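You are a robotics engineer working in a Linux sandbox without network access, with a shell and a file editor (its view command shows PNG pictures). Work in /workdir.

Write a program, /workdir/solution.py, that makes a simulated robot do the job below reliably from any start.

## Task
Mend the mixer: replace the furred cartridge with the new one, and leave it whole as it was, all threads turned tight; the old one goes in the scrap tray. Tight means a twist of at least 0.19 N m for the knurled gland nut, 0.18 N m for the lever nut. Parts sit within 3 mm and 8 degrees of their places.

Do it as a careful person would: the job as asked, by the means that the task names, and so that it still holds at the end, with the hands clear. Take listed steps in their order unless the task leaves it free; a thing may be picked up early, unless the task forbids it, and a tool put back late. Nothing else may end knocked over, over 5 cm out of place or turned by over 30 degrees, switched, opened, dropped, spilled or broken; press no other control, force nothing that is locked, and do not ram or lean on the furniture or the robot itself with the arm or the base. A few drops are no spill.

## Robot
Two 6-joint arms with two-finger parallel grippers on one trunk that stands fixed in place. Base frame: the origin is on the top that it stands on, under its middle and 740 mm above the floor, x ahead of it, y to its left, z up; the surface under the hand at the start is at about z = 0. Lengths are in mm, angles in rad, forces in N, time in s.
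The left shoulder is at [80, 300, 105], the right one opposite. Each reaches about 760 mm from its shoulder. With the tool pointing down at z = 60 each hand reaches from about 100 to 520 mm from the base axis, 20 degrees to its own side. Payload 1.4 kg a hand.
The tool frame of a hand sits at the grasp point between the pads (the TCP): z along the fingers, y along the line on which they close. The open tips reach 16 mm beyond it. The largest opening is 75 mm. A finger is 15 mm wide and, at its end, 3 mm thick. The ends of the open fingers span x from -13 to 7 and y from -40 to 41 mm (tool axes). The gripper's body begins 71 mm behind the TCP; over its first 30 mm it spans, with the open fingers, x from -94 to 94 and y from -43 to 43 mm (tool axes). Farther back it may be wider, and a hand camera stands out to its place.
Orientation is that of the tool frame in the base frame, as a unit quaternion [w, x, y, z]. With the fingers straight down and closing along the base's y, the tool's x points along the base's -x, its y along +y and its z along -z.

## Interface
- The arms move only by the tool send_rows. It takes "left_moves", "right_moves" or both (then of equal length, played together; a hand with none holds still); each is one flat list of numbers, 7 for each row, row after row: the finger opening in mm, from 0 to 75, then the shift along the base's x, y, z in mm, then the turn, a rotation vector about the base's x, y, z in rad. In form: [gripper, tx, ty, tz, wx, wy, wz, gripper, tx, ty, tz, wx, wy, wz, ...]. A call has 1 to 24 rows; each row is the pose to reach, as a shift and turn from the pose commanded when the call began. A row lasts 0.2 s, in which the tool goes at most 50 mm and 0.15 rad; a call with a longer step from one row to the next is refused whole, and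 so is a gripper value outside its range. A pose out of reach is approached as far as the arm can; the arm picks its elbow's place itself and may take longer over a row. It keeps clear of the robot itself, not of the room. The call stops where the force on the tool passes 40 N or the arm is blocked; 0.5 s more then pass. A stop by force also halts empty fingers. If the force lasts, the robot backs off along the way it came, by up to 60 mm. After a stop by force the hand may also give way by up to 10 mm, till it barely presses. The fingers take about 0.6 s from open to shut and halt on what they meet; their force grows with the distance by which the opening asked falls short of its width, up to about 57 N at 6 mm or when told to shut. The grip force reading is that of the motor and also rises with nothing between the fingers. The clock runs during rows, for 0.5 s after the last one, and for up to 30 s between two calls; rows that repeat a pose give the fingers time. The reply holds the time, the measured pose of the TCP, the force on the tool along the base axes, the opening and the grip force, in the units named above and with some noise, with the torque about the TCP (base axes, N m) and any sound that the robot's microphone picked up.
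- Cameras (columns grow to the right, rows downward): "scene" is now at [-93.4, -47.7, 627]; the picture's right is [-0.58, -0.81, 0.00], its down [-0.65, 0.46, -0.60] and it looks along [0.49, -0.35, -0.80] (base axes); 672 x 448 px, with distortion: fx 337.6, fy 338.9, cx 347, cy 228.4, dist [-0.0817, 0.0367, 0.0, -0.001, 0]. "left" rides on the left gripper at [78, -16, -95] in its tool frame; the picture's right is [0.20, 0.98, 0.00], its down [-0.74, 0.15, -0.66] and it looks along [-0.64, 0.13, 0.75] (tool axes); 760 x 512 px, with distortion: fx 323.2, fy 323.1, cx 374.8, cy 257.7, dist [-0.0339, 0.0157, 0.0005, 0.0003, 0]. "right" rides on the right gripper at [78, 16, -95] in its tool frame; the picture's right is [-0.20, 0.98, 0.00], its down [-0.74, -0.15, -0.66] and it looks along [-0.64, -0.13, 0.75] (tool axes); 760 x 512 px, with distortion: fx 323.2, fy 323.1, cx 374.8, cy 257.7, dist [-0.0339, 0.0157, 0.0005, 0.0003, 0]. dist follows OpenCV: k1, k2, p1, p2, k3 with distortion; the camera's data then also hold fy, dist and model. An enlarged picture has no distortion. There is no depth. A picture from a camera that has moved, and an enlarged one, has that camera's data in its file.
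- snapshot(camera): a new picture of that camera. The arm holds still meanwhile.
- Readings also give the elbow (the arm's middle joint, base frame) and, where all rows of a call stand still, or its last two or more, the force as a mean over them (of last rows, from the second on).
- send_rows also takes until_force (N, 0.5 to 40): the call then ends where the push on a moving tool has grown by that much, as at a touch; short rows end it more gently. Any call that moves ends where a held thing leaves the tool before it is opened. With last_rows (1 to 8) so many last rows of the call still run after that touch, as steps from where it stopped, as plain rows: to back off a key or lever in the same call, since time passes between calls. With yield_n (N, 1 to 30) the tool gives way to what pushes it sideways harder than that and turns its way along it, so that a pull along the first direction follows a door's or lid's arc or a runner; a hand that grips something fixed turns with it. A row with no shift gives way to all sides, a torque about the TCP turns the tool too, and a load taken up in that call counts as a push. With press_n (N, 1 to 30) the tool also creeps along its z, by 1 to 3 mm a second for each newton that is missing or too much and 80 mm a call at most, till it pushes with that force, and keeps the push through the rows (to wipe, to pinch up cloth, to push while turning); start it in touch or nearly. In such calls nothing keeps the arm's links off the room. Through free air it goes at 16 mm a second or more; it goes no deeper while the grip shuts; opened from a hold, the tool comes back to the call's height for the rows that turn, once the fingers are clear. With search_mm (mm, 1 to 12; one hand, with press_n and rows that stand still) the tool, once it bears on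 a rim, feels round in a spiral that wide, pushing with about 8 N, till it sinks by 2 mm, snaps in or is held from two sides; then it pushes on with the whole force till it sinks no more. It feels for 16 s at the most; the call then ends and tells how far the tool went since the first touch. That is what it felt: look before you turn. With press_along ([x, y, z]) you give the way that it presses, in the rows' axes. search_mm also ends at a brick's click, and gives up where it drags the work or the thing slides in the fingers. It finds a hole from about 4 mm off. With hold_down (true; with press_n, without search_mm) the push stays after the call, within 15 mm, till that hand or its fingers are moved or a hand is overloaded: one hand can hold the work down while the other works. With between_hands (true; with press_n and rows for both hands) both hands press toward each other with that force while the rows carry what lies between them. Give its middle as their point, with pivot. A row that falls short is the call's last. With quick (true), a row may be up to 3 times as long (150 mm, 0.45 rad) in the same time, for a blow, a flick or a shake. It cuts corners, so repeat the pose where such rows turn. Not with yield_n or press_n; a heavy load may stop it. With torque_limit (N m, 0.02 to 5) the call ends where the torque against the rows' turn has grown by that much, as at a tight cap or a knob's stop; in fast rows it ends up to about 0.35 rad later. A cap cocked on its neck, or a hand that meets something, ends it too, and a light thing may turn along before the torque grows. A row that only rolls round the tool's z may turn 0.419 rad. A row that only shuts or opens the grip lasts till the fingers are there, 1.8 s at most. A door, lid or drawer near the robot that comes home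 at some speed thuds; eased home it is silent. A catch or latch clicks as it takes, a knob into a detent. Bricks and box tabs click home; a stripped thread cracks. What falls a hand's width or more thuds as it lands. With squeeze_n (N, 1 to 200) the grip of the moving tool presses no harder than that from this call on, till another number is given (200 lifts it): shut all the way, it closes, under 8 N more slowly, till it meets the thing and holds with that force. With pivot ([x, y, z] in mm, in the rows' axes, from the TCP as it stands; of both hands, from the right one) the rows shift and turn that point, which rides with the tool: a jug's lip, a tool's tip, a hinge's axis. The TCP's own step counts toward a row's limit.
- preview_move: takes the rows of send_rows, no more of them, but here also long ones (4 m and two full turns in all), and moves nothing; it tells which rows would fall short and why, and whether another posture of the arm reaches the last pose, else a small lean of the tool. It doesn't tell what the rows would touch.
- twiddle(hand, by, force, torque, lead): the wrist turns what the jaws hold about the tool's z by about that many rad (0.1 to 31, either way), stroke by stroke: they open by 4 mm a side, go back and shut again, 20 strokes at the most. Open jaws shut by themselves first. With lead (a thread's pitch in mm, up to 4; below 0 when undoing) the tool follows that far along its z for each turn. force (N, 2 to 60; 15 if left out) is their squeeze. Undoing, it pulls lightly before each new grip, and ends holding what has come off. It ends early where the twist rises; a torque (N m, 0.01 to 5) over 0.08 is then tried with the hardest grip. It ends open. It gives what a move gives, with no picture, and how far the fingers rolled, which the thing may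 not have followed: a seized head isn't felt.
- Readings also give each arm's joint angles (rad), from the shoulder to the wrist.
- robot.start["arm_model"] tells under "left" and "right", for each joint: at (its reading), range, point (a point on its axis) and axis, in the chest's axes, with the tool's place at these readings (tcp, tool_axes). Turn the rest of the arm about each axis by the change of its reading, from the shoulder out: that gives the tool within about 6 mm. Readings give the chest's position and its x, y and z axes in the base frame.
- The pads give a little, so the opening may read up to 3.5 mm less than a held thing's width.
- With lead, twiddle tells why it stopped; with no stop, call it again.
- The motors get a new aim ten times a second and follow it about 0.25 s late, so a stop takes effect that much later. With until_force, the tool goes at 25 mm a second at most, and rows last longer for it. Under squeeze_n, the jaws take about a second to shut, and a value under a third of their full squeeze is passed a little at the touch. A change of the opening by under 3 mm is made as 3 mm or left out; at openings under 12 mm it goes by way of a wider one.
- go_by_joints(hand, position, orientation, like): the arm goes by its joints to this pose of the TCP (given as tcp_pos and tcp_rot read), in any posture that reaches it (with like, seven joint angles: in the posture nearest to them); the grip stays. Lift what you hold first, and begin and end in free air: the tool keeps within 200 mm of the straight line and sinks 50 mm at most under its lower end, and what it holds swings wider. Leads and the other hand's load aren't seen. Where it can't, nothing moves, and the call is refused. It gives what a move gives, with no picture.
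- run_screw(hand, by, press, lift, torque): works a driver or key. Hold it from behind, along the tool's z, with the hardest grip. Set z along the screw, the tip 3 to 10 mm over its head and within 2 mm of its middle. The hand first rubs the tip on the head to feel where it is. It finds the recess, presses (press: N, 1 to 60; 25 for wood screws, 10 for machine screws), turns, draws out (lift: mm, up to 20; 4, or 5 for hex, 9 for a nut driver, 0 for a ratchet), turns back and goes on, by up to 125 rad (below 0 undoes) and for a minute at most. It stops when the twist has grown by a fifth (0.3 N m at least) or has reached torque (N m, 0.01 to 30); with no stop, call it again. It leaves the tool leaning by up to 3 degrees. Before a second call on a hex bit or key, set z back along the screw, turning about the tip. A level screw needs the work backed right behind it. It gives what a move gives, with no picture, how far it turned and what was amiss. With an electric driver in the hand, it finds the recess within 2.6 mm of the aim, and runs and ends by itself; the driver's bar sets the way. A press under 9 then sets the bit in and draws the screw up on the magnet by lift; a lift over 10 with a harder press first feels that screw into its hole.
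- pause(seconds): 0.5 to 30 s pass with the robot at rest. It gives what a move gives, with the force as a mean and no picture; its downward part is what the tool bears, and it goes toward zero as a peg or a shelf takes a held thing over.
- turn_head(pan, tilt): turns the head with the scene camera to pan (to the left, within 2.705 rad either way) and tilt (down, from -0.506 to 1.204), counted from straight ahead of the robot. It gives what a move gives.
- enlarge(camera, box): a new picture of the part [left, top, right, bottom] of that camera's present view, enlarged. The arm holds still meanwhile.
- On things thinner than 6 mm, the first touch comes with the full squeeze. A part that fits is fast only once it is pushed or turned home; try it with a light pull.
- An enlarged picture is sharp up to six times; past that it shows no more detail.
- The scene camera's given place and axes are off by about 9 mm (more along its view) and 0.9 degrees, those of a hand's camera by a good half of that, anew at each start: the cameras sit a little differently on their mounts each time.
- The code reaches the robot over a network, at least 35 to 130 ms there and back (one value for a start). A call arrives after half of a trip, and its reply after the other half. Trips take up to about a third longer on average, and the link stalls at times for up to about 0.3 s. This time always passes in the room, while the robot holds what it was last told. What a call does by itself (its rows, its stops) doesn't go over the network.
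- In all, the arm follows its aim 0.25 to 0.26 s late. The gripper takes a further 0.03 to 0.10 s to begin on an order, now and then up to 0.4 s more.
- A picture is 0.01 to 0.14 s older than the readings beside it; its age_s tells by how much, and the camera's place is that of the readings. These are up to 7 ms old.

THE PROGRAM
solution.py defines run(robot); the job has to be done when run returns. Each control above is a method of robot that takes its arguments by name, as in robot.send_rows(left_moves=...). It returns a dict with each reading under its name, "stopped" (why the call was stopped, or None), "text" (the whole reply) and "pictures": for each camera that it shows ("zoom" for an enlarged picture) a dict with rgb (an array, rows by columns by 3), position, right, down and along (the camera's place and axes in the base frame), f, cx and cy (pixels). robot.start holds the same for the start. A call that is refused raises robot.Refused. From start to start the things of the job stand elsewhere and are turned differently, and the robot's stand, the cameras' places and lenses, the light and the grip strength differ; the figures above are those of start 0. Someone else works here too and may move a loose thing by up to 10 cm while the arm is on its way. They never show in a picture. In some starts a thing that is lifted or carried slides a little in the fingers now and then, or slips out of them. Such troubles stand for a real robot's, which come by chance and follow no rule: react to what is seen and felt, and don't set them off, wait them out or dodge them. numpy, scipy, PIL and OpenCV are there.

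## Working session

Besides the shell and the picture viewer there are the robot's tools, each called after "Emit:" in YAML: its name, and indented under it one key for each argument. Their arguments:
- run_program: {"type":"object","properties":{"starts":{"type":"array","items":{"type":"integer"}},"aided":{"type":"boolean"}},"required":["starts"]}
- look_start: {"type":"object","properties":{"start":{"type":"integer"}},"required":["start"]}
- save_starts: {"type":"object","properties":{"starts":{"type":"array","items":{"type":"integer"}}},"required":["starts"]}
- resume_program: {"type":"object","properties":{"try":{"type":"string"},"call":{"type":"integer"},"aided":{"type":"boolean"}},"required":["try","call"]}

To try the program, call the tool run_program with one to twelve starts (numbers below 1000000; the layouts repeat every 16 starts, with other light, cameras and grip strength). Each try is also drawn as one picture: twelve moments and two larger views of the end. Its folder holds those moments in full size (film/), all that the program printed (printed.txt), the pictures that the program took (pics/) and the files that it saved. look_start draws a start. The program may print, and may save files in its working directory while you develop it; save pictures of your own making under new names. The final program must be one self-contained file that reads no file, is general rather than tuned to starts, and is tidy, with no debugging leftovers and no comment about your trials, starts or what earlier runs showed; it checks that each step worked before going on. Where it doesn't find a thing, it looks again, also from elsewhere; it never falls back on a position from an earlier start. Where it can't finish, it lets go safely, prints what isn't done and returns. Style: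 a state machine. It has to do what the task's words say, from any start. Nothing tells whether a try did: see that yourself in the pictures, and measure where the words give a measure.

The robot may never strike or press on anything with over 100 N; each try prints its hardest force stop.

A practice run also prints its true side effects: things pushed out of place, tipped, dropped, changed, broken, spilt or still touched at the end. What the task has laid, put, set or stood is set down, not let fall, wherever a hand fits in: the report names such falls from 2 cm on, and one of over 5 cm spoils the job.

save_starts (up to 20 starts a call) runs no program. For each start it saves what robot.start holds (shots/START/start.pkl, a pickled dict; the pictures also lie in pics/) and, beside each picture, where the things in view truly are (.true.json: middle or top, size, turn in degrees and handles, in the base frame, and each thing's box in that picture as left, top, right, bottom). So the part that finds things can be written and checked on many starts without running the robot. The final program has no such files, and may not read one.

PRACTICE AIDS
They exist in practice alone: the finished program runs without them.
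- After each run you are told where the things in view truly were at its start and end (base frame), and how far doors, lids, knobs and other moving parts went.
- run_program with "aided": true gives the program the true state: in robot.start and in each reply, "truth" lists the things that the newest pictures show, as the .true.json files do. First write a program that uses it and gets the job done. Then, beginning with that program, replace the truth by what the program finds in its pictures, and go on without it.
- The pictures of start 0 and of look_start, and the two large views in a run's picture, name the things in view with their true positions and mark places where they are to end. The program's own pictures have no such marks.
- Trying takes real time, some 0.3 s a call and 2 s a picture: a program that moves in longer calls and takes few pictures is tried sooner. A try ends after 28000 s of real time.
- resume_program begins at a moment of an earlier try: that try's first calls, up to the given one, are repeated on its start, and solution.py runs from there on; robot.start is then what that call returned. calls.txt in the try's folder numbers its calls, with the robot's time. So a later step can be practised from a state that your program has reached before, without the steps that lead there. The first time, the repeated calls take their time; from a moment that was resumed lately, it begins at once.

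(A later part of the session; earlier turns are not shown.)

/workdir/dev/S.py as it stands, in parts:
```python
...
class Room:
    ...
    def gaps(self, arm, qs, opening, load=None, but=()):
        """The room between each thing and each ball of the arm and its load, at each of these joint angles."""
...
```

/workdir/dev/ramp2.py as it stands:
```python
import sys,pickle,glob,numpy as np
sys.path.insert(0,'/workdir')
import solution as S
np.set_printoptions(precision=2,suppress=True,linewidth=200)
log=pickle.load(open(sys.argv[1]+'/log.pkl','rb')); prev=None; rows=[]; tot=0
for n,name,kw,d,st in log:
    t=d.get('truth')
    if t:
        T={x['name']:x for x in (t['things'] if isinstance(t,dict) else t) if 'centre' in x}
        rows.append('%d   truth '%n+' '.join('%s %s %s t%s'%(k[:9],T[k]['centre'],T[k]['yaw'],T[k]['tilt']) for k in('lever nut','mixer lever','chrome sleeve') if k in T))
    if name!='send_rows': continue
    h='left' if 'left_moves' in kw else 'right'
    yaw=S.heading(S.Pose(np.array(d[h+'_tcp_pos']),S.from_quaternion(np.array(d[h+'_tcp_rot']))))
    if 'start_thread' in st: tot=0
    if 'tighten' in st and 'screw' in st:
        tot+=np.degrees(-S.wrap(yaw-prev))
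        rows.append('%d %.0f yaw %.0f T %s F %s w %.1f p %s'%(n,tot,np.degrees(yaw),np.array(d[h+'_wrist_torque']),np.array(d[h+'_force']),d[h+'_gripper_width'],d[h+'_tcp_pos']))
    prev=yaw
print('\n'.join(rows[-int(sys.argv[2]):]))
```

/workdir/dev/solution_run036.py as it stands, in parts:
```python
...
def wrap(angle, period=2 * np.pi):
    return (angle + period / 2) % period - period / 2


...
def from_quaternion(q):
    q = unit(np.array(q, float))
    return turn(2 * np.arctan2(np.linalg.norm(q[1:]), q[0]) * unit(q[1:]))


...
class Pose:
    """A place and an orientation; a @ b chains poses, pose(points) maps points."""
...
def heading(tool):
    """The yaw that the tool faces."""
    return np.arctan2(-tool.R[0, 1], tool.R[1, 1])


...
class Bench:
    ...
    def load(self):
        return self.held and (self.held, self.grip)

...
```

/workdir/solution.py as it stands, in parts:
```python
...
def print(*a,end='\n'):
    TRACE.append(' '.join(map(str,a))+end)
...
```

```bash
cd /workdir && cp dev/solution_run036.py solution.py; cat > dev/ramp3.py <<'EOF'
import sys,pickle,glob,numpy as np
sys.path.insert(0,'/workdir')
import importlib.util
sp=importlib.util.spec_from_file_location('S','/workdir/dev/solution_run036.py'); S=importlib.util.module_from_spec(sp); sp.loader.exec_module(S)
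np.set_printoptions(precision=2,suppress=True,linewidth=200)
def curves(f):
    log=pickle.load(open(f,'rb')); seqs=[]; cur=None; prev=None
    for n,name,kw,d,st in log:
        if name!='send_rows': continue
        h='left' if 'left_moves' in kw else 'right'
        yaw=S.heading(S.Pose(np.array(d[h+'_tcp_pos']),S.from_quaternion(np.array(d[h+'_tcp_rot']))))
        if 'start_thread' in st and (cur is None or cur): cur=[]; seqs.append(cur)
        if 'tighten' in st and 'screw' in st and cur is not None:
            cur.append((-S.wrap(yaw-prev),d[h+'_wrist_torque'][2],d[h+'_tcp_pos'][2],d[h+'_gripper_width'],n))
        prev=yaw
    return [np.array(s) for s in seqs if s]
if __name__=='__main__':
  for kind in 'gland','lever':
    print(kind)
    for f in sorted(glob.glob('runs/*/log.pkl')):
        try: cs=curves(f)
        except Exception as e: continue
        for a in cs:
            if (a[-1,3]>35)!=(kind=='gland'): continue
            ang=np.degrees(np.cumsum(a[:,0])); back=ang[-1]-ang; free=np.median(a[:,1][back>300]) if (back>300).any() else 0
            if kind=='gland': print(f[5:17],'total %4.0f free %.2f |'%(ang[-1],free),' '.join('%.0f:%.2f'%(b,t-free) for b,t in zip(back[-7:],a[-7:,1])))
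            else:
                k=(back<45)&(a[:,1]-free<0.32)
                print(f[5:17],'total %4.0f free %.2f run %.3f n %d last'%(ang[-1],free,(a[k,1]-free).mean(),k.sum()),a[-3:,1]-free)
EOF
python3 dev/ramp3.py 2>&1 | grep -v Warn
```

```text
gland
025_start0/l total 1074 free 0.07 | 70:0.01 57:-0.01 43:0.01 29:0.02 17:-0.04 4:0.18 0:0.36
025_start1/l total 1076 free 0.07 | 65:0.03 52:0.00 39:-0.03 24:0.01 11:0.08 3:0.19 0:0.29
025_start12/ total 1081 free 0.07 | 69:-0.02 54:-0.10 40:0.02 27:-0.01 14:0.00 2:0.20 0:0.32
025_start2/l total 1081 free 0.06 | 35:-0.02 21:0.03 10:0.13 4:0.24 3:0.26 1:0.23 0:0.32
025_start3/l total 1077 free 0.07 | 37:-0.07 23:0.01 11:0.14 5:0.21 2:0.27 1:0.28 0:0.32
025_start4/l total 1074 free 0.06 | 56:-0.04 41:-0.02 27:-0.01 13:0.07 4:0.20 1:0.25 0:0.30
027_start100 total 1081 free 0.07 | 15:0.15 8:0.21 5:0.29 4:0.25 2:0.30 2:0.28 0:0.33
027_start101 total 1080 free 0.05 | 58:-0.02 44:0.00 30:-0.01 16:0.04 4:0.23 1:0.29 0:0.32
027_start102 total 1080 free 0.06 | 36:0.03 23:-0.02 9:0.15 3:0.28 2:0.29 1:0.30 0:0.34
027_start104 total 1085 free 0.05 | 55:0.00 41:-0.03 26:-0.04 12:0.13 4:0.25 2:0.30 0:0.36
027_start105 total 1083 free 0.05 | 16:0.07 6:0.25 4:0.31 3:0.28 2:0.31 1:0.31 0:0.33
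027_start106 total 1083 free 0.06 | 17:0.11 8:0.20 4:0.26 3:0.30 2:0.29 1:0.29 0:0.37
027_start109 total 1079 free 0.05 | 41:0.00 26:-0.01 12:0.16 6:0.26 4:0.30 3:0.23 0:0.34
027_start110 total 1079 free 0.05 | 45:0.00 31:0.02 17:0.09 7:0.21 3:0.27 2:0.30 0:0.34
027_start111 total 1081 free 0.06 | 14:0.10 5:0.28 4:0.30 3:0.30 2:0.28 1:0.29 0:0.32
028_start113 total 1077 free 0.07 | 26:-0.02 12:0.17 7:0.20 3:0.26 2:0.31 1:0.31 0:0.32
028_start114 total 1070 free 0.06 | 62:-0.03 48:0.02 35:0.02 21:0.04 9:0.17 4:0.20 0:0.32
028_start115 total 1070 free 0.06 | 26:0.01 12:0.10 4:0.26 3:0.30 2:0.29 1:0.30 0:0.32
028_start116 total 1079 free 0.05 | 32:0.01 17:0.08 7:0.20 3:0.29 2:0.30 1:0.29 0:0.34
028_start117 total 1083 free 0.06 | 47:-0.00 33:0.02 19:0.03 6:0.23 3:0.30 1:0.29 0:0.35
028_start118 total 1082 free 0.05 | 24:0.00 11:0.17 5:0.28 4:0.28 2:0.30 1:0.26 0:0.33
028_start119 total 1077 free 0.05 | 33:0.03 20:-0.01 7:0.22 4:0.30 2:0.27 1:0.27 0:0.34
028_start121 total 1078 free 0.06 | 43:0.03 29:0.03 17:0.08 7:0.22 4:0.23 1:0.32 0:0.34
028_start123 total 1061 free 0.04 | 53:-0.02 39:-0.01 24:0.01 11:0.12 3:0.26 2:0.24 0:0.35
032_start160 total 1085 free 0.06 | 51:0.00 36:-0.03 22:0.06 11:0.23 8:0.17 3:0.22 0:0.33
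032_start161 total 1078 free 0.06 | 34:-0.02 20:0.01 7:0.20 3:0.26 2:0.26 1:0.29 0:0.34
032_start162 total 1082 free 0.06 | 26:-0.01 13:0.18 7:0.24 5:0.25 3:0.29 1:0.31 0:0.34
032_start163 total 1082 free 0.07 | 52:-0.03 37:-0.03 23:0.04 12:0.20 8:0.17 3:0.22 0:0.32
032_start164 total 1079 free 0.06 | 33:0.01 19:0.00 6:0.24 3:0.28 2:0.30 1:0.31 0:0.33
032_start165 total 1082 free 0.05 | 7:0.28 6:0.29 5:0.32 3:0.29 2:0.30 1:0.28 0:0.37
032_start166 total 1074 free 0.06 | 54:0.00 39:0.00 24:-0.06 10:0.16 4:0.24 1:0.26 0:0.33
032_start168 total 1077 free 0.05 | 56:0.06 44:0.03 30:0.02 16:0.08 6:0.22 2:0.31 0:0.32
032_start169 total 1079 free 0.06 | 27:-0.02 13:0.16 7:0.21 4:0.26 2:0.30 1:0.30 0:0.33
032_start170 total 1076 free 0.07 | 65:-0.05 50:-0.03 36:0.02 22:-0.06 9:0.12 1:0.28 0:0.33
032_start173 total 1079 free 0.07 | 26:-0.01 12:0.12 5:0.27 3:0.29 2:0.26 1:0.28 0:0.36
032_start175 total 1076 free 0.05 | 44:0.01 29:0.02 16:0.04 4:0.26 3:0.26 1:0.29 0:0.35
lever
025_start0/l total 1234 free 0.04 run 0.243 n 24 last [0.27 0.23 0.39]
025_start1/l total 1235 free 0.06 run 0.208 n 17 last [0.2  0.2  0.38]
025_start12/ total 1208 free 0.04 run 0.222 n 17 last [0.26 0.27 0.34]
025_start3/l total 1419 free 0.05 run 0.222 n 20 last [0.2  0.28 0.35]
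027_start100 total 1395 free 0.03 run 0.232 n 13 last [0.24 0.25 0.41]
027_start101 total 1224 free 0.04 run 0.206 n 8 last [0.23 0.32 0.35]
027_start102 total 1209 free 0.05 run 0.169 n 7 last [0.16 0.49 0.42]
027_start104 total 1233 free 0.03 run 0.249 n 17 last [0.28 0.26 0.55]
027_start105 total 1241 free 0.04 run 0.225 n 14 last [0.16 0.21 0.38]
027_start106 total 1416 free 0.04 run 0.238 n 20 last [0.22 0.23 0.56]
027_start109 total 1225 free 0.03 run 0.222 n 13 last [0.26 0.24 0.56]
027_start110 total 1229 free 0.04 run 0.223 n 13 last [0.3  0.23 0.41]
027_start111 total 1238 free 0.04 run 0.235 n 17 last [0.26 0.29 0.45]
028_start113 total 1223 free 0.05 run 0.215 n 12 last [0.21 0.24 0.51]
028_start114 total 1232 free 0.05 run 0.216 n 11 last [0.28 0.21 0.57]
028_start115 total 1226 free 0.05 run 0.217 n 12 last [0.2 0.3 0.4]
028_start116 total 1198 free 0.04 run 0.220 n 12 last [0.23 0.23 0.33]
028_start117 total 1243 free 0.03 run 0.245 n 17 last [0.25 0.22 0.33]
028_start119 total 1223 free 0.05 run 0.210 n 11 last [0.15 0.34 0.33]
028_start121 total 1223 free 0.04 run 0.229 n 15 last [0.26 0.21 0.36]
028_start123 total 1221 free 0.05 run 0.182 n 9 last [0.16 0.19 0.39]
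032_start160 total 1422 free 0.04 run 0.220 n 12 last [0.17 0.29 0.47]
032_start161 total 1239 free 0.05 run 0.238 n 16 last [0.23 0.26 0.39]
032_start162 total 1229 free 0.05 run 0.221 n 14 last [0.26 0.22 0.5 ]
032_start163 total 1224 free 0.05 run 0.214 n 11 last [0.21 0.18 0.72]
032_start164 total 1226 free 0.04 run 0.210 n 9 last [0.28 0.2  0.47]
032_start165 total 1236 free 0.04 run 0.232 n 13 last [0.19 0.24 0.5 ]
032_start166 total 1232 free 0.04 run 0.234 n 16 last [0.22 0.29 0.45]
032_start168 total 1230 free 0.01 run 0.247 n 16 last [0.27 0.29 0.43]
032_start169 total 1414 free 0.04 run 0.237 n 17 last [0.26 0.25 0.46]
032_start170 total 1217 free 0.06 run 0.190 n 9 last [0.22 0.19 0.56]
032_start173 total 1314 free 0.04 run 0.148 n 6 last [0.21 0.16 0.65]
032_start175 total 1213 free 0.04 run 0.236 n 14 last [0.24 0.29 0.45]
043_start173 total 1249 free 0.04 run 0.238 n 13 last [0.29 0.21 0.4 ]
043_start173 total 1246 free 0.04 run 0.242 n 17 last [0.29 0.29 0.33]
043_start173 total 1248 free 0.04 run 0.225 n 12 last [0.27 0.23 0.42]
043_start173 total 1250 free 0.03 run 0.241 n 15 last [0.25 0.24 0.49]
```

```bash
cd /workdir && cat > dev/ramp4.py <<'EOF'
import sys,glob,numpy as np
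sys.path.insert(0,'dev')
from ramp3 import curves
for f in sorted(glob.glob(sys.argv[1] if len(sys.argv)>1 else 'runs/*/log.pkl')):
    try: cs=curves(f)
    except Exception as e: continue
    for a in cs:
        if a[-1,3]>35 or len(a)<40: continue
        ang=np.cumsum(a[:,0]); back=ang[-1]-ang; free=np.median(a[:,1][back>6]); t=a[:,1]-free
        out=[]
        for span in 1.0,2.0,3.0,4.0:
            k=(back<span)&(back>0.05)
            s,c=np.polyfit(back[k],t[k],1); out.append('%.3f(%.3f)'%(c,-s))
        k=(back<3.5)&(back>0.05); c=(t[k]+0.046*back[k]).mean()
        k1=(back<1.0)&(back>0.05); k2=(back<1.5)&(back>0.05)
        print(f[5:17],'total %4.0f zero %4.0f at stop %.3f |'%(np.degrees(ang[-1]),np.degrees(ang[-1]-c/0.046),c),' '.join(out),'| med1 %.3f n%d med1.5 %.3f n%d'%(np.median(t[k1]),k1.sum(),np.median(t[k2]),k2.sum()))
EOF
python3 dev/ramp4.py 2>&1 | grep -v Warn
```

```text
025_start0/l total 1234 zero  925 at stop 0.248 | 0.268(0.064) 0.268(0.064) 0.263(0.057) 0.267(0.062) | med1 0.230 n27 med1.5 0.230 n34
025_start1/l total 1235 zero  950 at stop 0.229 | 0.236(0.076) 0.227(0.047) 0.225(0.043) 0.229(0.047) | med1 0.190 n19 med1.5 0.190 n27
025_start12/ total 1208 zero  927 at stop 0.225 | 0.239(0.059) 0.251(0.080) 0.241(0.065) 0.224(0.045) | med1 0.220 n17 med1.5 0.210 n23
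025_start3/l total 1419 zero 1129 at stop 0.233 | 0.230(0.028) 0.237(0.042) 0.246(0.056) 0.247(0.058) | med1 0.210 n23 med1.5 0.210 n31
027_start100 total 1395 zero 1095 at stop 0.241 | 0.249(0.047) 0.258(0.069) 0.246(0.053) 0.237(0.042) | med1 0.230 n15 med1.5 0.220 n19
027_start101 total 1224 zero  960 at stop 0.212 | 0.251(0.147) 0.219(0.063) 0.209(0.046) 0.199(0.036) | med1 0.205 n10 med1.5 0.170 n13
027_start102 total 1209 zero  961 at stop 0.199 | 0.208(0.101) 0.182(0.025) 0.197(0.046) 0.185(0.035) | med1 0.150 n8 med1.5 0.160 n13
027_start104 total 1233 zero  933 at stop 0.241 | 0.275(0.085) 0.264(0.063) 0.266(0.066) 0.264(0.064) | med1 0.240 n17 med1.5 0.230 n21
027_start105 total 1241 zero  960 at stop 0.226 | 0.218(-0.006) 0.247(0.058) 0.253(0.067) 0.243(0.056) | med1 0.235 n16 med1.5 0.220 n21
027_start106 total 1416 zero 1112 at stop 0.244 | 0.254(0.048) 0.267(0.081) 0.257(0.063) 0.244(0.046) | med1 0.230 n22 med1.5 0.230 n26
027_start109 total 1225 zero  934 at stop 0.234 | 0.247(0.068) 0.238(0.048) 0.239(0.050) 0.234(0.044) | med1 0.210 n13 med1.5 0.200 n18
027_start110 total 1229 zero  956 at stop 0.219 | 0.271(0.149) 0.249(0.085) 0.236(0.062) 0.224(0.048) | med1 0.220 n14 med1.5 0.185 n18
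027_start111 total 1238 zero  943 at stop 0.236 | 0.229(0.007) 0.255(0.067) 0.247(0.055) 0.242(0.050) | med1 0.220 n18 med1.5 0.210 n23
028_start113 total 1223 zero  940 at stop 0.227 | 0.240(0.075) 0.225(0.049) 0.221(0.044) 0.214(0.036) | med1 0.200 n13 med1.5 0.195 n16
028_start114 total 1232 zero  952 at stop 0.225 | 0.254(0.102) 0.237(0.061) 0.226(0.047) 0.223(0.044) | med1 0.235 n12 med1.5 0.180 n16
028_start115 total 1226 zero  934 at stop 0.234 | 0.238(0.053) 0.233(0.038) 0.241(0.051) 0.239(0.049) | med1 0.220 n14 med1.5 0.210 n19
028_start116 total 1198 zero  903 at stop 0.237 | 0.238(0.051) 0.236(0.048) 0.232(0.042) 0.236(0.046) | med1 0.215 n14 med1.5 0.200 n19
028_start117 total 1243 zero  934 at stop 0.248 | 0.261(0.050) 0.265(0.065) 0.260(0.056) 0.261(0.057) | med1 0.250 n19 med1.5 0.230 n23
028_start119 total 1223 zero  942 at stop 0.226 | 0.223(0.028) 0.237(0.056) 0.236(0.056) 0.224(0.043) | med1 0.215 n13 med1.5 0.195 n17
028_start121 total 1223 zero  926 at stop 0.239 | 0.240(0.038) 0.245(0.049) 0.251(0.057) 0.245(0.050) | med1 0.225 n18 med1.5 0.220 n23
028_start123 total 1221 zero  948 at stop 0.219 | 0.172(-0.018) 0.192(0.019) 0.203(0.036) 0.205(0.038) | med1 0.190 n11 med1.5 0.190 n16
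032_start160 total 1422 zero 1133 at stop 0.232 | 0.200(-0.021) 0.232(0.040) 0.245(0.059) 0.234(0.047) | med1 0.210 n14 med1.5 0.210 n20
032_start161 total 1239 zero  940 at stop 0.240 | 0.270(0.106) 0.257(0.065) 0.250(0.055) 0.244(0.048) | med1 0.230 n17 med1.5 0.220 n22
032_start162 total 1229 zero  935 at stop 0.236 | 0.254(0.094) 0.233(0.037) 0.241(0.049) 0.236(0.044) | med1 0.205 n14 med1.5 0.200 n20
032_start163 total 1224 zero  930 at stop 0.237 | 0.209(-0.012) 0.234(0.039) 0.238(0.045) 0.243(0.051) | med1 0.215 n14 med1.5 0.210 n20
032_start164 total 1226 zero  949 at stop 0.222 | 0.226(0.042) 0.231(0.056) 0.229(0.054) 0.219(0.042) | med1 0.200 n12 med1.5 0.190 n16
032_start165 total 1236 zero  939 at stop 0.238 | 0.246(0.037) 0.256(0.062) 0.253(0.059) 0.245(0.051) | med1 0.235 n14 med1.5 0.210 n19
032_start166 total 1232 zero  935 at stop 0.238 | 0.250(0.055) 0.248(0.056) 0.247(0.055) 0.234(0.040) | med1 0.230 n17 med1.5 0.220 n22
032_start168 total 1230 zero  919 at stop 0.250 | 0.253(0.040) 0.254(0.051) 0.252(0.049) 0.247(0.043) | med1 0.240 n17 med1.5 0.225 n22
032_start169 total 1414 zero 1110 at stop 0.244 | 0.249(0.038) 0.252(0.050) 0.259(0.061) 0.250(0.050) | med1 0.230 n18 med1.5 0.220 n22
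032_start170 total 1217 zero  951 at stop 0.214 | 0.213(0.051) 0.210(0.041) 0.215(0.048) 0.212(0.045) | med1 0.190 n11 med1.5 0.190 n15
032_start173 total 1314 zero 1109 at stop 0.164 | 0.186(0.113) 0.161(0.047) 0.153(0.038) 0.155(0.040) | med1 0.140 n7 med1.5 0.125 n10
032_start175 total 1213 zero  918 at stop 0.237 | 0.240(0.022) 0.260(0.069) 0.257(0.065) 0.239(0.045) | med1 0.230 n16 med1.5 0.225 n20
043_start173 total 1249 zero  939 at stop 0.249 | 0.268(0.086) 0.262(0.063) 0.250(0.046) 0.257(0.054) | med1 0.225 n16 med1.5 0.215 n22
043_start173 total 1246 zero  935 at stop 0.250 | 0.247(0.030) 0.257(0.052) 0.256(0.051) 0.258(0.052) | med1 0.230 n19 med1.5 0.225 n24
043_start173 total 1248 zero  945 at stop 0.243 | 0.245(0.047) 0.247(0.048) 0.246(0.048) 0.243(0.045) | med1 0.220 n14 med1.5 0.220 n19
043_start173 total 1250 zero  936 at stop 0.252 | 0.263(0.054) 0.260(0.053) 0.259(0.052) 0.257(0.049) | med1 0.240 n17 med1.5 0.220 n21
```

```bash
cd /workdir && cat > dev/ramp5.py <<'EOF'
import sys,glob,pickle,numpy as np
sys.path.insert(0,'dev')
from ramp3 import curves,S
for f in sorted(glob.glob('runs/*/log.pkl')):
    try: cs=curves(f)
    except Exception as e: continue
    log={x[0]:x for x in pickle.load(open(f,'rb'))}
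    for a in cs:
        if a[-1,3]>35 or len(a)<40: continue
        ang=np.degrees(np.cumsum(a[:,0])); n0=int(a[0,4]); gaps=np.where(np.diff(a[:,4])>1)[0]
        def F(n):
            _,name,kw,d,st=log[n]; h='left' if 'left_moves' in kw else 'right'
            return np.array(d[h+'_force']),d[h+'_tcp_pos'][2]
        ns=[n for n in range(n0-4,n0+3) if log[n][1]=='send_rows']
        tr=[x for x in (log[n0][3].get('truth') or []) if x.get('name')=='lever nut']
        print(f[5:17],'total %4.0f first stroke %3.0f'%(ang[-1],ang[gaps[0]]),'Fz',np.array([F(n)[0][2] for n in ns]).round(1),'z',np.array([F(n)[1]-a[-1,2] for n in ns]).round(1),'end1 %.1f'%(a[gaps[0],2]-a[-1,2]))
EOF
python3 dev/ramp5.py 2>&1 | grep -v Warn; python3 dev/ramp2.py runs/032_start173 400 | awk '$1>=640 && $1<=700' | cut -c1-100
```

```text
025_start0/l total 1234 first stroke 208 Fz [-0.3  3.   4.2 -1.8  3.9  4.3  4.4] z [10.   3.   3.   2.7  2.9  2.9  2.9] end1 1.4
025_start1/l total 1235 first stroke 225 Fz [ 0.   4.8  3.9  3.6 -1.1 -1.1 -0.3] z [10.6  4.   3.9  3.4  2.5  2.3  2.3] end1 3.3
025_start12/ total 1208 first stroke 147 Fz [-0.6  4.4  4.  -2.1  4.2  3.9  6.1] z [11.7  5.3  4.9  4.2  4.7  4.7  4.7] end1 3.1
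025_start3/l total 1419 first stroke 203 Fz [-0.1  4.   5.3 -1.1  3.9  3.9  3.8] z [11.7  6.1  5.3  5.9  6.1  6.   6. ] end1 5.4
027_start100 total 1395 first stroke 176 Fz [ 0.8  4.2  6.6 -0.2  4.6  3.7  4.7] z [10.4  4.4  3.5  4.2  4.   4.   4.2] end1 3.8
027_start101 total 1224 first stroke 128 Fz [-0.2  1.   8.7 -0.6  4.7  5.   4.6] z [14.3  9.6  8.5  8.6  9.4  9.5  9.1] end1 8.7
027_start102 total 1209 first stroke 187 Fz [ 0.5  3.2  5.4  2.5 -0.5  0.3  0.9] z [ 8.   1.4  0.6  0.1 -0.4 -0.4 -0.3] end1 -0.1
027_start104 total 1233 first stroke  87 Fz [0.3 3.8 8.3 2.  3.8 4.7 5.3] z [10.9  4.9  4.   4.4  4.5  4.5  4. ] end1 3.4
027_start105 total 1241 first stroke 175 Fz [ 0.7  3.2  8.4 -1.5  4.2  4.7  4. ] z [10.5  3.7  3.4  3.8  3.8  3.7  3.6] end1 2.3
027_start106 total 1416 first stroke 189 Fz [ 0.1  3.3  8.  -0.3  3.4  3.   4.3] z [9.7 4.5 4.2 5.1 5.2 5.1 4.9] end1 4.1
027_start109 total 1225 first stroke 175 Fz [0.2 2.6 7.7 0.3 5.5 5.3 4.8] z [9.2 2.2 1.9 1.8 2.  1.9 1.9] end1 1.8
027_start110 total 1229 first stroke 128 Fz [-1.   2.9  6.9 -2.2  4.3  4.8  4.2] z [7.8 1.9 1.1 3.1 2.8 2.3 2. ] end1 2.3
027_start111 total 1238 first stroke 173 Fz [-0.2  3.1  4.1 -1.7  4.3  5.4  4.3] z [10.1  2.7  2.6  2.2  2.3  2.3  2.2] end1 1.6
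028_start113 total 1223 first stroke 212 Fz [-0.3  1.9  7.4  3.3 -0.2 -0.2 -1.7] z [11.8  4.3  3.7  4.2  2.8  2.9  2.8] end1 3.5
028_start114 total 1232 first stroke 123 Fz [ 0.3  3.   9.3 -2.6  4.9  2.9  2.3] z [11.2  4.4  3.6  3.9  4.2  4.   4.1] end1 3.8
028_start115 total 1226 first stroke 197 Fz [-0.1  5.2  6.3 -1.2  4.2  4.5  5.3] z [11.2  5.8  5.1  5.1  5.3  5.1  5.1] end1 4.2
028_start116 total 1198 first stroke  86 Fz [ 0.  -0.2  0.4  3.3 -0.6  0.1] z [0.9 2.2 2.1 1.9 1.8 1.9] end1 1.8
028_start117 total 1243 first stroke 127 Fz [-0.7  2.8  7.9 -2.   5.7  1.8  5.1] z [12.5  5.9  5.   4.5  5.4  5.1  5.5] end1 4.5
028_start119 total 1223 first stroke 189 Fz [-1.4  4.   8.3 -1.5  5.4  4.5  5.3] z [8.3 3.5 2.7 2.2 2.9 2.8 3. ] end1 1.6
028_start121 total 1223 first stroke 172 Fz [-0.3  3.2  8.5 -0.3  3.4  5.4  4.4] z [10.7  5.5  5.   5.3  5.1  5.2  5.2] end1 3.9
028_start123 total 1221 first stroke  99 Fz [ 0.2  2.4  4.4 -1.1  4.5  5.5  4.9] z [15.1  9.1  8.8  9.4  9.5  9.2  8.7] end1 9.0
032_start160 total 1422 first stroke 202 Fz [ 1.4  3.5  0.  -0.5  4.8  4.3  5.2] z [10.2  4.9  4.3  4.9  4.9  5.2  5.1] end1 3.9
032_start161 total 1239 first stroke 184 Fz [-0.9  2.6  2.9 -0.8  4.1  2.8  2.9] z [11.9  4.6  4.6  3.7  4.2  4.1  4.2] end1 2.9
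032_start162 total 1229 first stroke 129 Fz [ 0.   2.4  2.7 -0.5  5.4  4.6  3.8] z [6.1 1.2 1.  1.2 1.6 1.5 1.2] end1 2.1
032_start163 total 1224 first stroke 200 Fz [-1.1  3.6  3.6 -3.1  1.5  3.1  4.3] z [10.2  3.9  3.9  3.3  3.9  3.7  3.8] end1 2.7
032_start164 total 1226 first stroke 173 Fz [-0.2  4.5  4.4 -2.   4.5  5.7  5.1] z [9.5 3.3 3.1 2.9 2.7 2.7 2.4] end1 1.9
032_start165 total 1236 first stroke 125 Fz [-1.4  3.7  3.2 -1.8  2.9  4.7  4.6] z [6.9 1.4 1.1 0.5 1.1 1.2 1.2] end1 0.3
032_start166 total 1232 first stroke 175 Fz [-0.2  3.5  9.1 -1.1  2.9  2.8  2.7] z [9.5 3.2 3.  2.6 2.6 2.6 2.7] end1 1.9
032_start168 total 1230 first stroke  74 Fz [ 2.3  3.4  0.3 -0.6  3.7  4.4  5.3] z [11.7  5.3  4.6  4.7  4.8  4.3  3.3] end1 3.3
032_start169 total 1414 first stroke 178 Fz [-1.3  3.8  4.4  0.4  3.8  3.7  4.4] z [9.6 3.7 3.5 4.  3.8 3.9 3.9] end1 2.6
032_start170 total 1217 first stroke 189 Fz [-1.5  4.1  5.3 -2.6  2.5  5.1  3.8] z [9.7 2.3 2.1 2.3 2.2 2.1 2. ] end1 0.9
032_start173 total 1314 first stroke 175 Fz [0.6 1.8 7.  0.  3.6 4.5 4.1] z [9.1 3.3 3.1 3.7 3.4 3.3 3.3] end1 3.2
032_start175 total 1213 first stroke  98 Fz [ 0.1 -0.1  0.   0.4 -0.9  0.4 -0.5] z [2.6 4.8 3.4 3.4 3.1 3.  2.9] end1 2.5
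043_start173 total 1249 first stroke 169 Fz [ 1.8  3.1  0.5 -0.8  4.9  5.3  5.8] z [ 5.6 -0.9 -0.9 -1.2 -1.6 -1.7 -1.6] end1 -2.4
043_start173 total 1246 first stroke 170 Fz [1.5 4.1 1.5 0.4 6.2 5.3 5.8] z [6.3 2.9 2.9 2.6 2.3 2.2 2.2] end1 1.6
043_start173 total 1248 first stroke 171 Fz [ 1.   3.5  0.4 -0.4  4.   6.6  6. ] z [7.2 0.6 0.9 0.2 0.3 0.1 0. ] end1 -0.6
043_start173 total 1250 first stroke 175 Fz [ 0.7  3.6  0.8 -0.2  4.7  6.3  4.4] z [ 6.5  0.3  0.2  0.1 -0.1 -0.2 -0.4] end1 -0.9
640   truth lever nut [286.0, -18.0, 8.0] 4.0 t0 mixer lev [271.0, -180.0, 108.0] -91.0 t1 chrome sl
641   truth lever nut [284.0, -19.0, 32.0] 4.0 t0 mixer lev [271.0, -180.0, 108.0] -91.0 t1 chrome s
642   truth lever nut [285.0, -19.0, 32.0] 4.0 t0 mixer lev [271.0, -180.0, 108.0] -91.0 t1 chrome s
643   truth lever nut [284.0, -20.0, 100.0] 4.0 t1 mixer lev [271.0, -180.0, 108.0] -91.0 t1 chrome 
644   truth lever nut [299.0, -181.0, 140.0] -21.0 t1 mixer lev [271.0, -180.0, 108.0] -91.0 t1 chro
645   truth lever nut [299.0, -181.0, 140.0] -21.0 t1 mixer lev [271.0, -180.0, 108.0] -91.0 t1 chro
646   truth lever nut [299.0, -181.0, 141.0] -21.0 t1 mixer lev [271.0, -180.0, 108.0] -91.0 t1 chro
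647   truth lever nut [298.0, -180.0, 142.0] -21.0 t1 mixer lev [271.0, -180.0, 108.0] -91.0 t1 chro
648   truth lever nut [298.0, -181.0, 135.0] -21.0 t1 mixer lev [271.0, -180.0, 108.0] -91.0 t1 chro
649   truth lever nut [298.0, -181.0, 135.0] -21.0 t1 mixer lev [271.0, -180.0, 108.0] -91.0 t1 chro
650   truth lever nut [298.0, -181.0, 135.0] -21.0 t1 mixer lev [271.0, -180.0, 108.0] -91.0 t1 chro
651   truth lever nut [298.0, -180.0, 135.0] -21.0 t1 mixer lev [271.0, -180.0, 108.0] -91.0 t1 chro
652   truth lever nut [299.0, -180.0, 134.0] -21.0 t1 mixer lev [271.0, -180.0, 108.0] -91.0 t1 chro
653   truth lever nut [300.0, -180.0, 128.0] -32.0 t7 mixer lev [271.0, -179.0, 108.0] -91.0 t1 chro
654   truth lever nut [300.0, -180.0, 128.0] -33.0 t7 mixer lev [271.0, -179.0, 108.0] -91.0 t1 chro
655   truth lever nut [300.0, -180.0, 128.0] 60.0 t7 mixer lev [271.0, -179.0, 108.0] -91.0 t1 chrom
656   truth lever nut [300.0, -180.0, 128.0] 45.0 t6 mixer lev [271.0, -179.0, 108.0] -91.0 t1 chrom
656 15 yaw 103 T [-0.07  0.03 -0.03] F [2.5 2.9 3.6] w 24.7 p [302.8, -189.6, 137.6]
657   truth lever nut [300.0, -180.0, 128.0] 30.0 t6 mixer lev [271.0, -179.0, 108.0] -91.0 t1 chrom
657 30 yaw 89 T [-0.04  0.03  0.02] F [2.5 3.8 4.5] w 24.7 p [301.9, -189.4, 137.5]
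658   truth lever nut [300.0, -180.0, 128.0] 16.0 t6 mixer lev [271.0, -179.0, 108.0] -91.0 t1 chrom
658 45 yaw 74 T [-0.04  0.09  0.02] F [2.6 2.3 4.1] w 24.7 p [301.1, -189.3, 137.5]
659   truth lever nut [300.0, -180.0, 128.0] 1.0 t7 mixer lev [271.0, -179.0, 108.0] -91.0 t1 chrome
659 59 yaw 59 T [-0.05  0.09  0.03] F [1.8 2.4 4.3] w 24.7 p [300.3, -188.8, 137.5]
660   truth lever nut [300.0, -180.0, 128.0] -14.0 t6 mixer lev [271.0, -179.0, 108.0] -91.0 t1 chro
660 74 yaw 44 T [0.02 0.1  0.01] F [2.7 1.2 3.6] w 24.7 p [299.7, -188.2, 137.4]
661   truth lever nut [300.0, -180.0, 128.0] -28.0 t6 mixer lev [271.0, -179.0, 108.0] -91.0 t1 chro
661 89 yaw 30 T [0.   0.02 0.06] F [-2.   0.6  0. ] w 24.7 p [299.4, -187.4, 137.5]
662   truth lever nut [300.0, -180.0, 128.0] -42.0 t6 mixer lev [271.0, -179.0, 108.0] -91.0 t1 chro
662 102 yaw 17 T [ 0.07 -0.02  0.  ] F [-2.6 -1.2  0.5] w 24.7 p [299.2, -186.7, 137.5]
663   truth lever nut [300.0, -180.0, 128.0] -56.0 t6 mixer lev [271.0, -179.0, 108.0] -91.0 t1 chro
663 116 yaw 2 T [ 0.07 -0.03  0.04] F [-2.9 -0.5  0.7] w 24.7 p [298.9, -186.1, 137.5]
664   truth lever nut [300.0, -180.0, 128.0] -71.0 t6 mixer lev [271.0, -179.0, 108.0] -91.0 t1 chro
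664 131 yaw -12 T [ 0.   -0.1   0.01] F [-3.2  0.4  0.6] w 24.7 p [298.6, -185.0, 137.4]
665   truth lever nut [300.0, -180.0, 128.0] -85.0 t6 mixer lev [271.0, -179.0, 108.0] -91.0 t1 chro
665 145 yaw -27 T [ 0.08 -0.06  0.02] F [-2.3 -0.3  0.1] w 24.7 p [299.0, -184.2, 137.2]
666   truth lever nut [300.0, -180.0, 128.0] -100.0 t6 mixer lev [271.0, -179.0, 108.0] -91.0 t1 chr
666 160 yaw -42 T [ 0.07 -0.03  0.04] F [-3.7 -0.7 -0.1] w 24.7 p [299.4, -183.6, 137.4]
667   truth lever nut [300.0, -180.0, 128.0] -115.0 t6 mixer lev [271.0, -179.0, 108.0] -91.0 t1 chr
667 175 yaw -56 T [ 0.08 -0.05  0.04] F [-2.9 -1.2  0.9] w 24.7 p [299.8, -183.1, 137.4]
668   truth lever nut [300.0, -180.0, 128.0] -115.0 t6 mixer lev [271.0, -179.0, 108.0] -91.0 t1 chr
669   truth lever nut [300.0, -180.0, 128.0] -115.0 t0 mixer lev [271.0, -179.0, 108.0] -91.0 t1 chr
670   truth lever nut [300.0, -180.0, 128.0] -115.0 t0 mixer lev [271.0, -179.0, 108.0] -91.0 t1 chr
671   truth lever nut [300.0, -180.0, 128.0] -115.0 t0 mixer lev [271.0, -179.0, 108.0] -91.0 t1 chr
672   truth lever nut [300.0, -180.0, 128.0] -115.0 t0 mixer lev [271.0, -179.0, 108.0] -91.0 t1 chr
673   truth lever nut [300.0, -180.0, 128.0] -115.0 t0 mixer lev [271.0, -179.0, 108.0] -91.0 t1 chr
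674   truth lever nut [300.0, -180.0, 128.0] -129.0 t0 mixer lev [271.0, -179.0, 108.0] -91.0 t1 chr
674 189 yaw 104 T [0.03 0.06 0.04] F [4.  0.9 3.5] w 24.7 p [301.4, -186.1, 136.7]
675   truth lever nut [300.0, -180.0, 127.0] -143.0 t0 mixer lev [271.0, -179.0, 108.0] -91.0 t1 chr
675 203 yaw 90 T [-0.02  0.17  0.  ] F [3.1 2.1 3.9] w 24.7 p [302.2, -186.8, 136.4]
676   truth lever nut [300.0, -180.0, 127.0] -158.0 t0 mixer lev [271.0, -179.0, 108.0] -91.0 t1 chr
676 218 yaw 75 T [0.08 0.4  0.06] F [4.9 1.7 5.4] w 24.7 p [302.0, -186.7, 136.3]
677   truth lever nut [300.0, -180.0, 127.0] -171.0 t0 mixer lev [271.0, -179.0, 108.0] -91.0 t1 chr
677 231 yaw 62 T [0.02 0.28 0.  ] F [4.7 2.6 4.2] w 24.7 p [301.8, -186.7, 136.2]
678   truth lever nut [300.0, -180.0, 127.0] 174.0 t0 mixer lev [271.0, -179.0, 108.0] -91.0 t1 chro
678 245 yaw 47 T [0.06 0.26 0.03] F [4.1 1.5 2.8] w 24.7 p [301.5, -186.8, 136.4]
679   truth lever nut [300.0, -180.0, 127.0] 160.0 t0 mixer lev [271.0, -179.0, 108.0] -91.0 t1 chro
679 260 yaw 33 T [-0.02 -0.06  0.06] F [0.3 1.1 6. ] w 24.7 p [301.4, -186.5, 136.2]
680   truth lever nut [300.0, -180.0, 127.0] 146.0 t0 mixer lev [271.0, -179.0, 108.0] -91.0 t1 chro
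680 273 yaw 19 T [-0.07  0.05  0.05] F [-1.1 -1.2  0. ] w 24.7 p [301.1, -186.0, 136.6]
681   truth lever nut [300.0, -180.0, 127.0] 132.0 t0 mixer lev [271.0, -179.0, 108.0] -91.0 t1 chro
681 288 yaw 5 T [-0.11  0.    0.06] F [-2.1 -0.6  1. ] w 24.7 p [300.9, -185.7, 136.5]
682   truth lever nut [300.0, -180.0, 127.0] 118.0 t0 mixer lev [271.0, -179.0, 108.0] -91.0 t1 chro
682 301 yaw -9 T [-0.06 -0.08  0.  ] F [-3.1 -1.3  0.8] w 24.7 p [300.8, -185.5, 136.4]
683   truth lever nut [300.0, -180.0, 127.0] 103.0 t0 mixer lev [271.0, -179.0, 108.0] -91.0 t1 chro
683 316 yaw -23 T [ 0.17 -0.29  0.06] F [-3.1 -1.6 -0.3] w 24.7 p [300.7, -185.1, 136.1]
684   truth lever nut [300.0, -180.0, 127.0] 89.0 t0 mixer lev [271.0, -179.0, 108.0] -91.0 t1 chrom
684 330 yaw -37 T [ 0.19 -0.36 -0.01] F [-3.8 -1.9  1.1] w 24.7 p [300.9, -185.0, 136.1]
685   truth lever nut [300.0, -180.0, 127.0] 74.0 t0 mixer lev [271.0, -179.0, 108.0] -91.0 t1 chrom
685 345 yaw -52 T [-0.01 -0.03  0.09] F [-3.4 -0.9  0.2] w 24.7 p [300.7, -184.8, 136.1]
686   truth lever nut [300.0, -180.0, 127.0] 62.0 t0 mixer lev [271.0, -179.0, 108.0] -91.0 t1 chrom
686 357 yaw -64 T [ 0.16 -0.45  0.08] F [-5.1 -1.9 -0.3] w 24.7 p [300.7, -184.7, 136.1]
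687   truth lever nut [300.0, -180.0, 127.0] 62.0 t0 mixer lev [271.0, -179.0, 108.0] -91.0 t1 chrom
688   truth lever nut [300.0, -180.0, 127.0] 62.0 t0 mixer lev [271.0, -179.0, 108.0] -91.0 t1 chrom
689   truth lever nut [300.0, -180.0, 127.0] 62.0 t0 mixer lev [271.0, -179.0, 108.0] -91.0 t1 chrom
690   truth lever nut [300.0, -180.0, 127.0] 62.0 t0 mixer lev [271.0, -179.0, 108.0] -91.0 t1 chrom
691   truth lever nut [300.0, -180.0, 127.0] 62.0 t0 mixer lev [271.0, -179.0, 108.0] -91.0 t1 chrom
692   truth lever nut [300.0, -180.0, 127.0] 62.0 t0 mixer lev [271.0, -179.0, 108.0] -91.0 t1 chrom
693   truth lever nut [300.0, -180.0, 127.0] 49.0 t0 mixer lev [271.0, -179.0, 108.0] -91.0 t1 chrom
693 370 yaw 105 T [-0.14  0.32  0.05] F [4.2 2.4 5.3] w 24.3 p [302.6, -187.4, 135.9]
694   truth lever nut [300.0, -180.0, 127.0] 35.0 t0 mixer lev [271.0, -179.0, 108.0] -91.0 t1 chrom
694 384 yaw 91 T [-0.06  0.22  0.01] F [4.4 2.9 5.5] w 24.3 p [302.3, -187.4, 135.8]
695   truth lever nut [300.0, -180.0, 127.0] 20.0 t0 mixer lev [271.0, -179.0, 108.0] -91.0 t1 chrom
695 399 yaw 76 T [-0.02 -0.08  0.1 ] F [2.1 0.8 4.7] w 24.3 p [301.9, -187.4, 135.9]
696   truth lever nut [300.0, -180.0, 127.0] 8.0 t0 mixer lev [271.0, -179.0, 108.0] -91.0 t1 chrome
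696 411 yaw 64 T [-0.05  0.27  0.08] F [3.8 3.7 5.3] w 24.3 p [301.6, -187.4, 135.7]
697   truth lever nut [300.0, -180.0, 127.0] -5.0 t0 mixer lev [271.0, -179.0, 108.0] -91.0 t1 chrom
697 424 yaw 51 T [-0.19 -0.03  0.05] F [3.2 2.5 4.4] w 24.3 p [301.4, -187.2, 135.7]
698   truth lever nut [300.0, -180.0, 127.0] -20.0 t0 mixer lev [271.0, -179.0, 108.0] -91.0 t1 chro
698 438 yaw 36 T [-0.27 -0.11 -0.01] F [1.7 3.1 3.8] w 24.3 p [301.2, -186.7, 135.8]
699   truth lever nut [300.0, -180.0, 127.0] -35.0 t0 mixer lev [271.0, -179.0, 108.0] -91.0 t1 chro
699 453 yaw 22 T [-0.31 -0.03  0.05] F [2.8 2.5 4. ] w 24.3 p [300.8, -186.4, 135.7]
700   truth lever nut [300.0, -180.0, 127.0] -49.0 t0 mixer lev [271.0, -179.0, 108.0] -91.0 t1 chro
700 468 yaw 7 T [-0.27 -0.02  0.01] F [-3.5  0.   0.8] w 24.3 p [300.5, -186.2, 135.7]
```

```bash
cd /workdir && cat > dev/ramp6.py <<'EOF'
import sys,glob,numpy as np
sys.path.insert(0,'dev')
from ramp3 import curves
np.set_printoptions(precision=3)
res={0:[],1:[]}
for f in sorted(glob.glob(sys.argv[1] if len(sys.argv)>1 else 'runs/*/log.pkl')):
    try: cs=curves(f)
    except Exception as e: continue
    for a in cs:
        if len(a)<40: continue
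        drag=[0.06]; tw=[]
        for t in a[:,1]:
            tw.append(t-np.median(drag))
            if tw[-1]<0.1: drag.append(t)
        res[int(a[-1,3]>35)].append((round(float(np.mean([t for t in tw if 0.1<t<0.4][-10:] or [0])),3),f[5:17]))
for k in res: print('gland' if k else 'lever',sorted(res[k])[:9],'median',np.median([x for x,_ in res[k]]),len(res[k]))
EOF
python3 dev/ramp6.py; sed -n 205,250p src/c_things.py; cat /tmp/ed.py
```

```text
lever [(0.152, '032_start173'), (0.154, '027_start102'), (0.186, '032_start170'), (0.194, '032_start164'), (0.203, '028_start123'), (0.204, '032_start163'), (0.212, '028_start113'), (0.213, '032_start160'), (0.215, '043_start173')] median 0.233 37
gland [(0.227, '032_start163'), (0.23, '028_start114'), (0.234, '025_start3/l'), (0.236, '025_start2/l'), (0.237, '028_start123'), (0.238, '032_start160'), (0.24, '025_start1/l'), (0.243, '032_start170'), (0.247, '032_start166')] median 0.268 36
Sighting = collections.namedtuple('Sighting', 'pose edges')
THREAD = 2 * np.pi * 3


class Part(Thing):
    """A part of the mixer. Its origin is the middle of its underside, which sits at the height `seat`.

    The fingertips take it at the height `hold`, where it is `width` wide. On its way to the seat it passes
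    narrow places at the heights `gates` above the seat, and it may need a `push` to go home. A nut has a
    thread of `pitch` mm, and is `wound` so many rad onto it. On the table it lies at the pose `rest`,
    and its yaw may be off by `swing`. Its `postures` are itself and up to two `falls`: on its side and on its head.
    """

    def __init__(self, name, solids, colour, seat, hold, width, weight, gates, squeeze,
                 falls=0, period=0.0, pitch=0.0, push=0.0):
        super().__init__(name, solids, (), period)
        self.colour, self.seat, self.hold, self.width, self.weight = colour, seat, hold, width, weight
        self.gates, self.squeeze, self.pitch, self.push = gates, squeeze, pitch, push
        self.height, self.opening = self.corners[:, 2].max(), min(width + 20, 75)
        self.rest, self.swing = Pose(), 0.8 if period == np.pi else 0.2
        self.wound, self.tight = THREAD, True
        self.whole, self.righted, self.postures = self, None, [self]
        for _ in range(falls):
            self.postures.append(Toppled(self.postures[-1]))

    def put_at(self, pose):
        """Notes that the part is in this posture, at this pose."""
        for posture in self.whole.postures:
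            posture.pose = pose if posture is self else None

    def is_borne_out(self, view, seen):
        """Whether a sighting is of this part: by its edges, and by the colour that tells it from its like."""
        pixels = view.pixels(seen.pose(self.solids[0].core))
        shown = view.shows(pixels)
        return seen.edges > 0.45 and self.colour(view.colours(pixels))[shown].sum() >= 0.4 * shown.sum()


class Toppled(Part):
    """A round part that has fallen from the posture `righted` by a quarter turn, its top toward -x.

    Its origin is on the table, under the point at which it is held; `frame` is the origin of the other posture.
    """

    def __init__(self, righted):
        tipped = Pose(R=turn([0, -np.pi / 2, 0]))
        solids = [solid for solid in righted.solids if not isinstance(solid, Box)]
def sub(path,old,new):
    s=open(path).read(); assert s.count(old)==1,(path,old,s.count(old)); open(path,'w').write(s.replace(old,new))
def between(path,a,b,new):
    s=open(path).read(); i=s.index(a); j=s.index(b,i) if b else len(s); open(path,'w').write(s[:i]+new+s[j:])
A,B,C,Dd,E,F,G,H,I,J=['src/%s.py'%n for n in 'a_geom b_vision c_things d_arm e_room f_sight g_bench h_watch i_hands j_job'.split()]
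```

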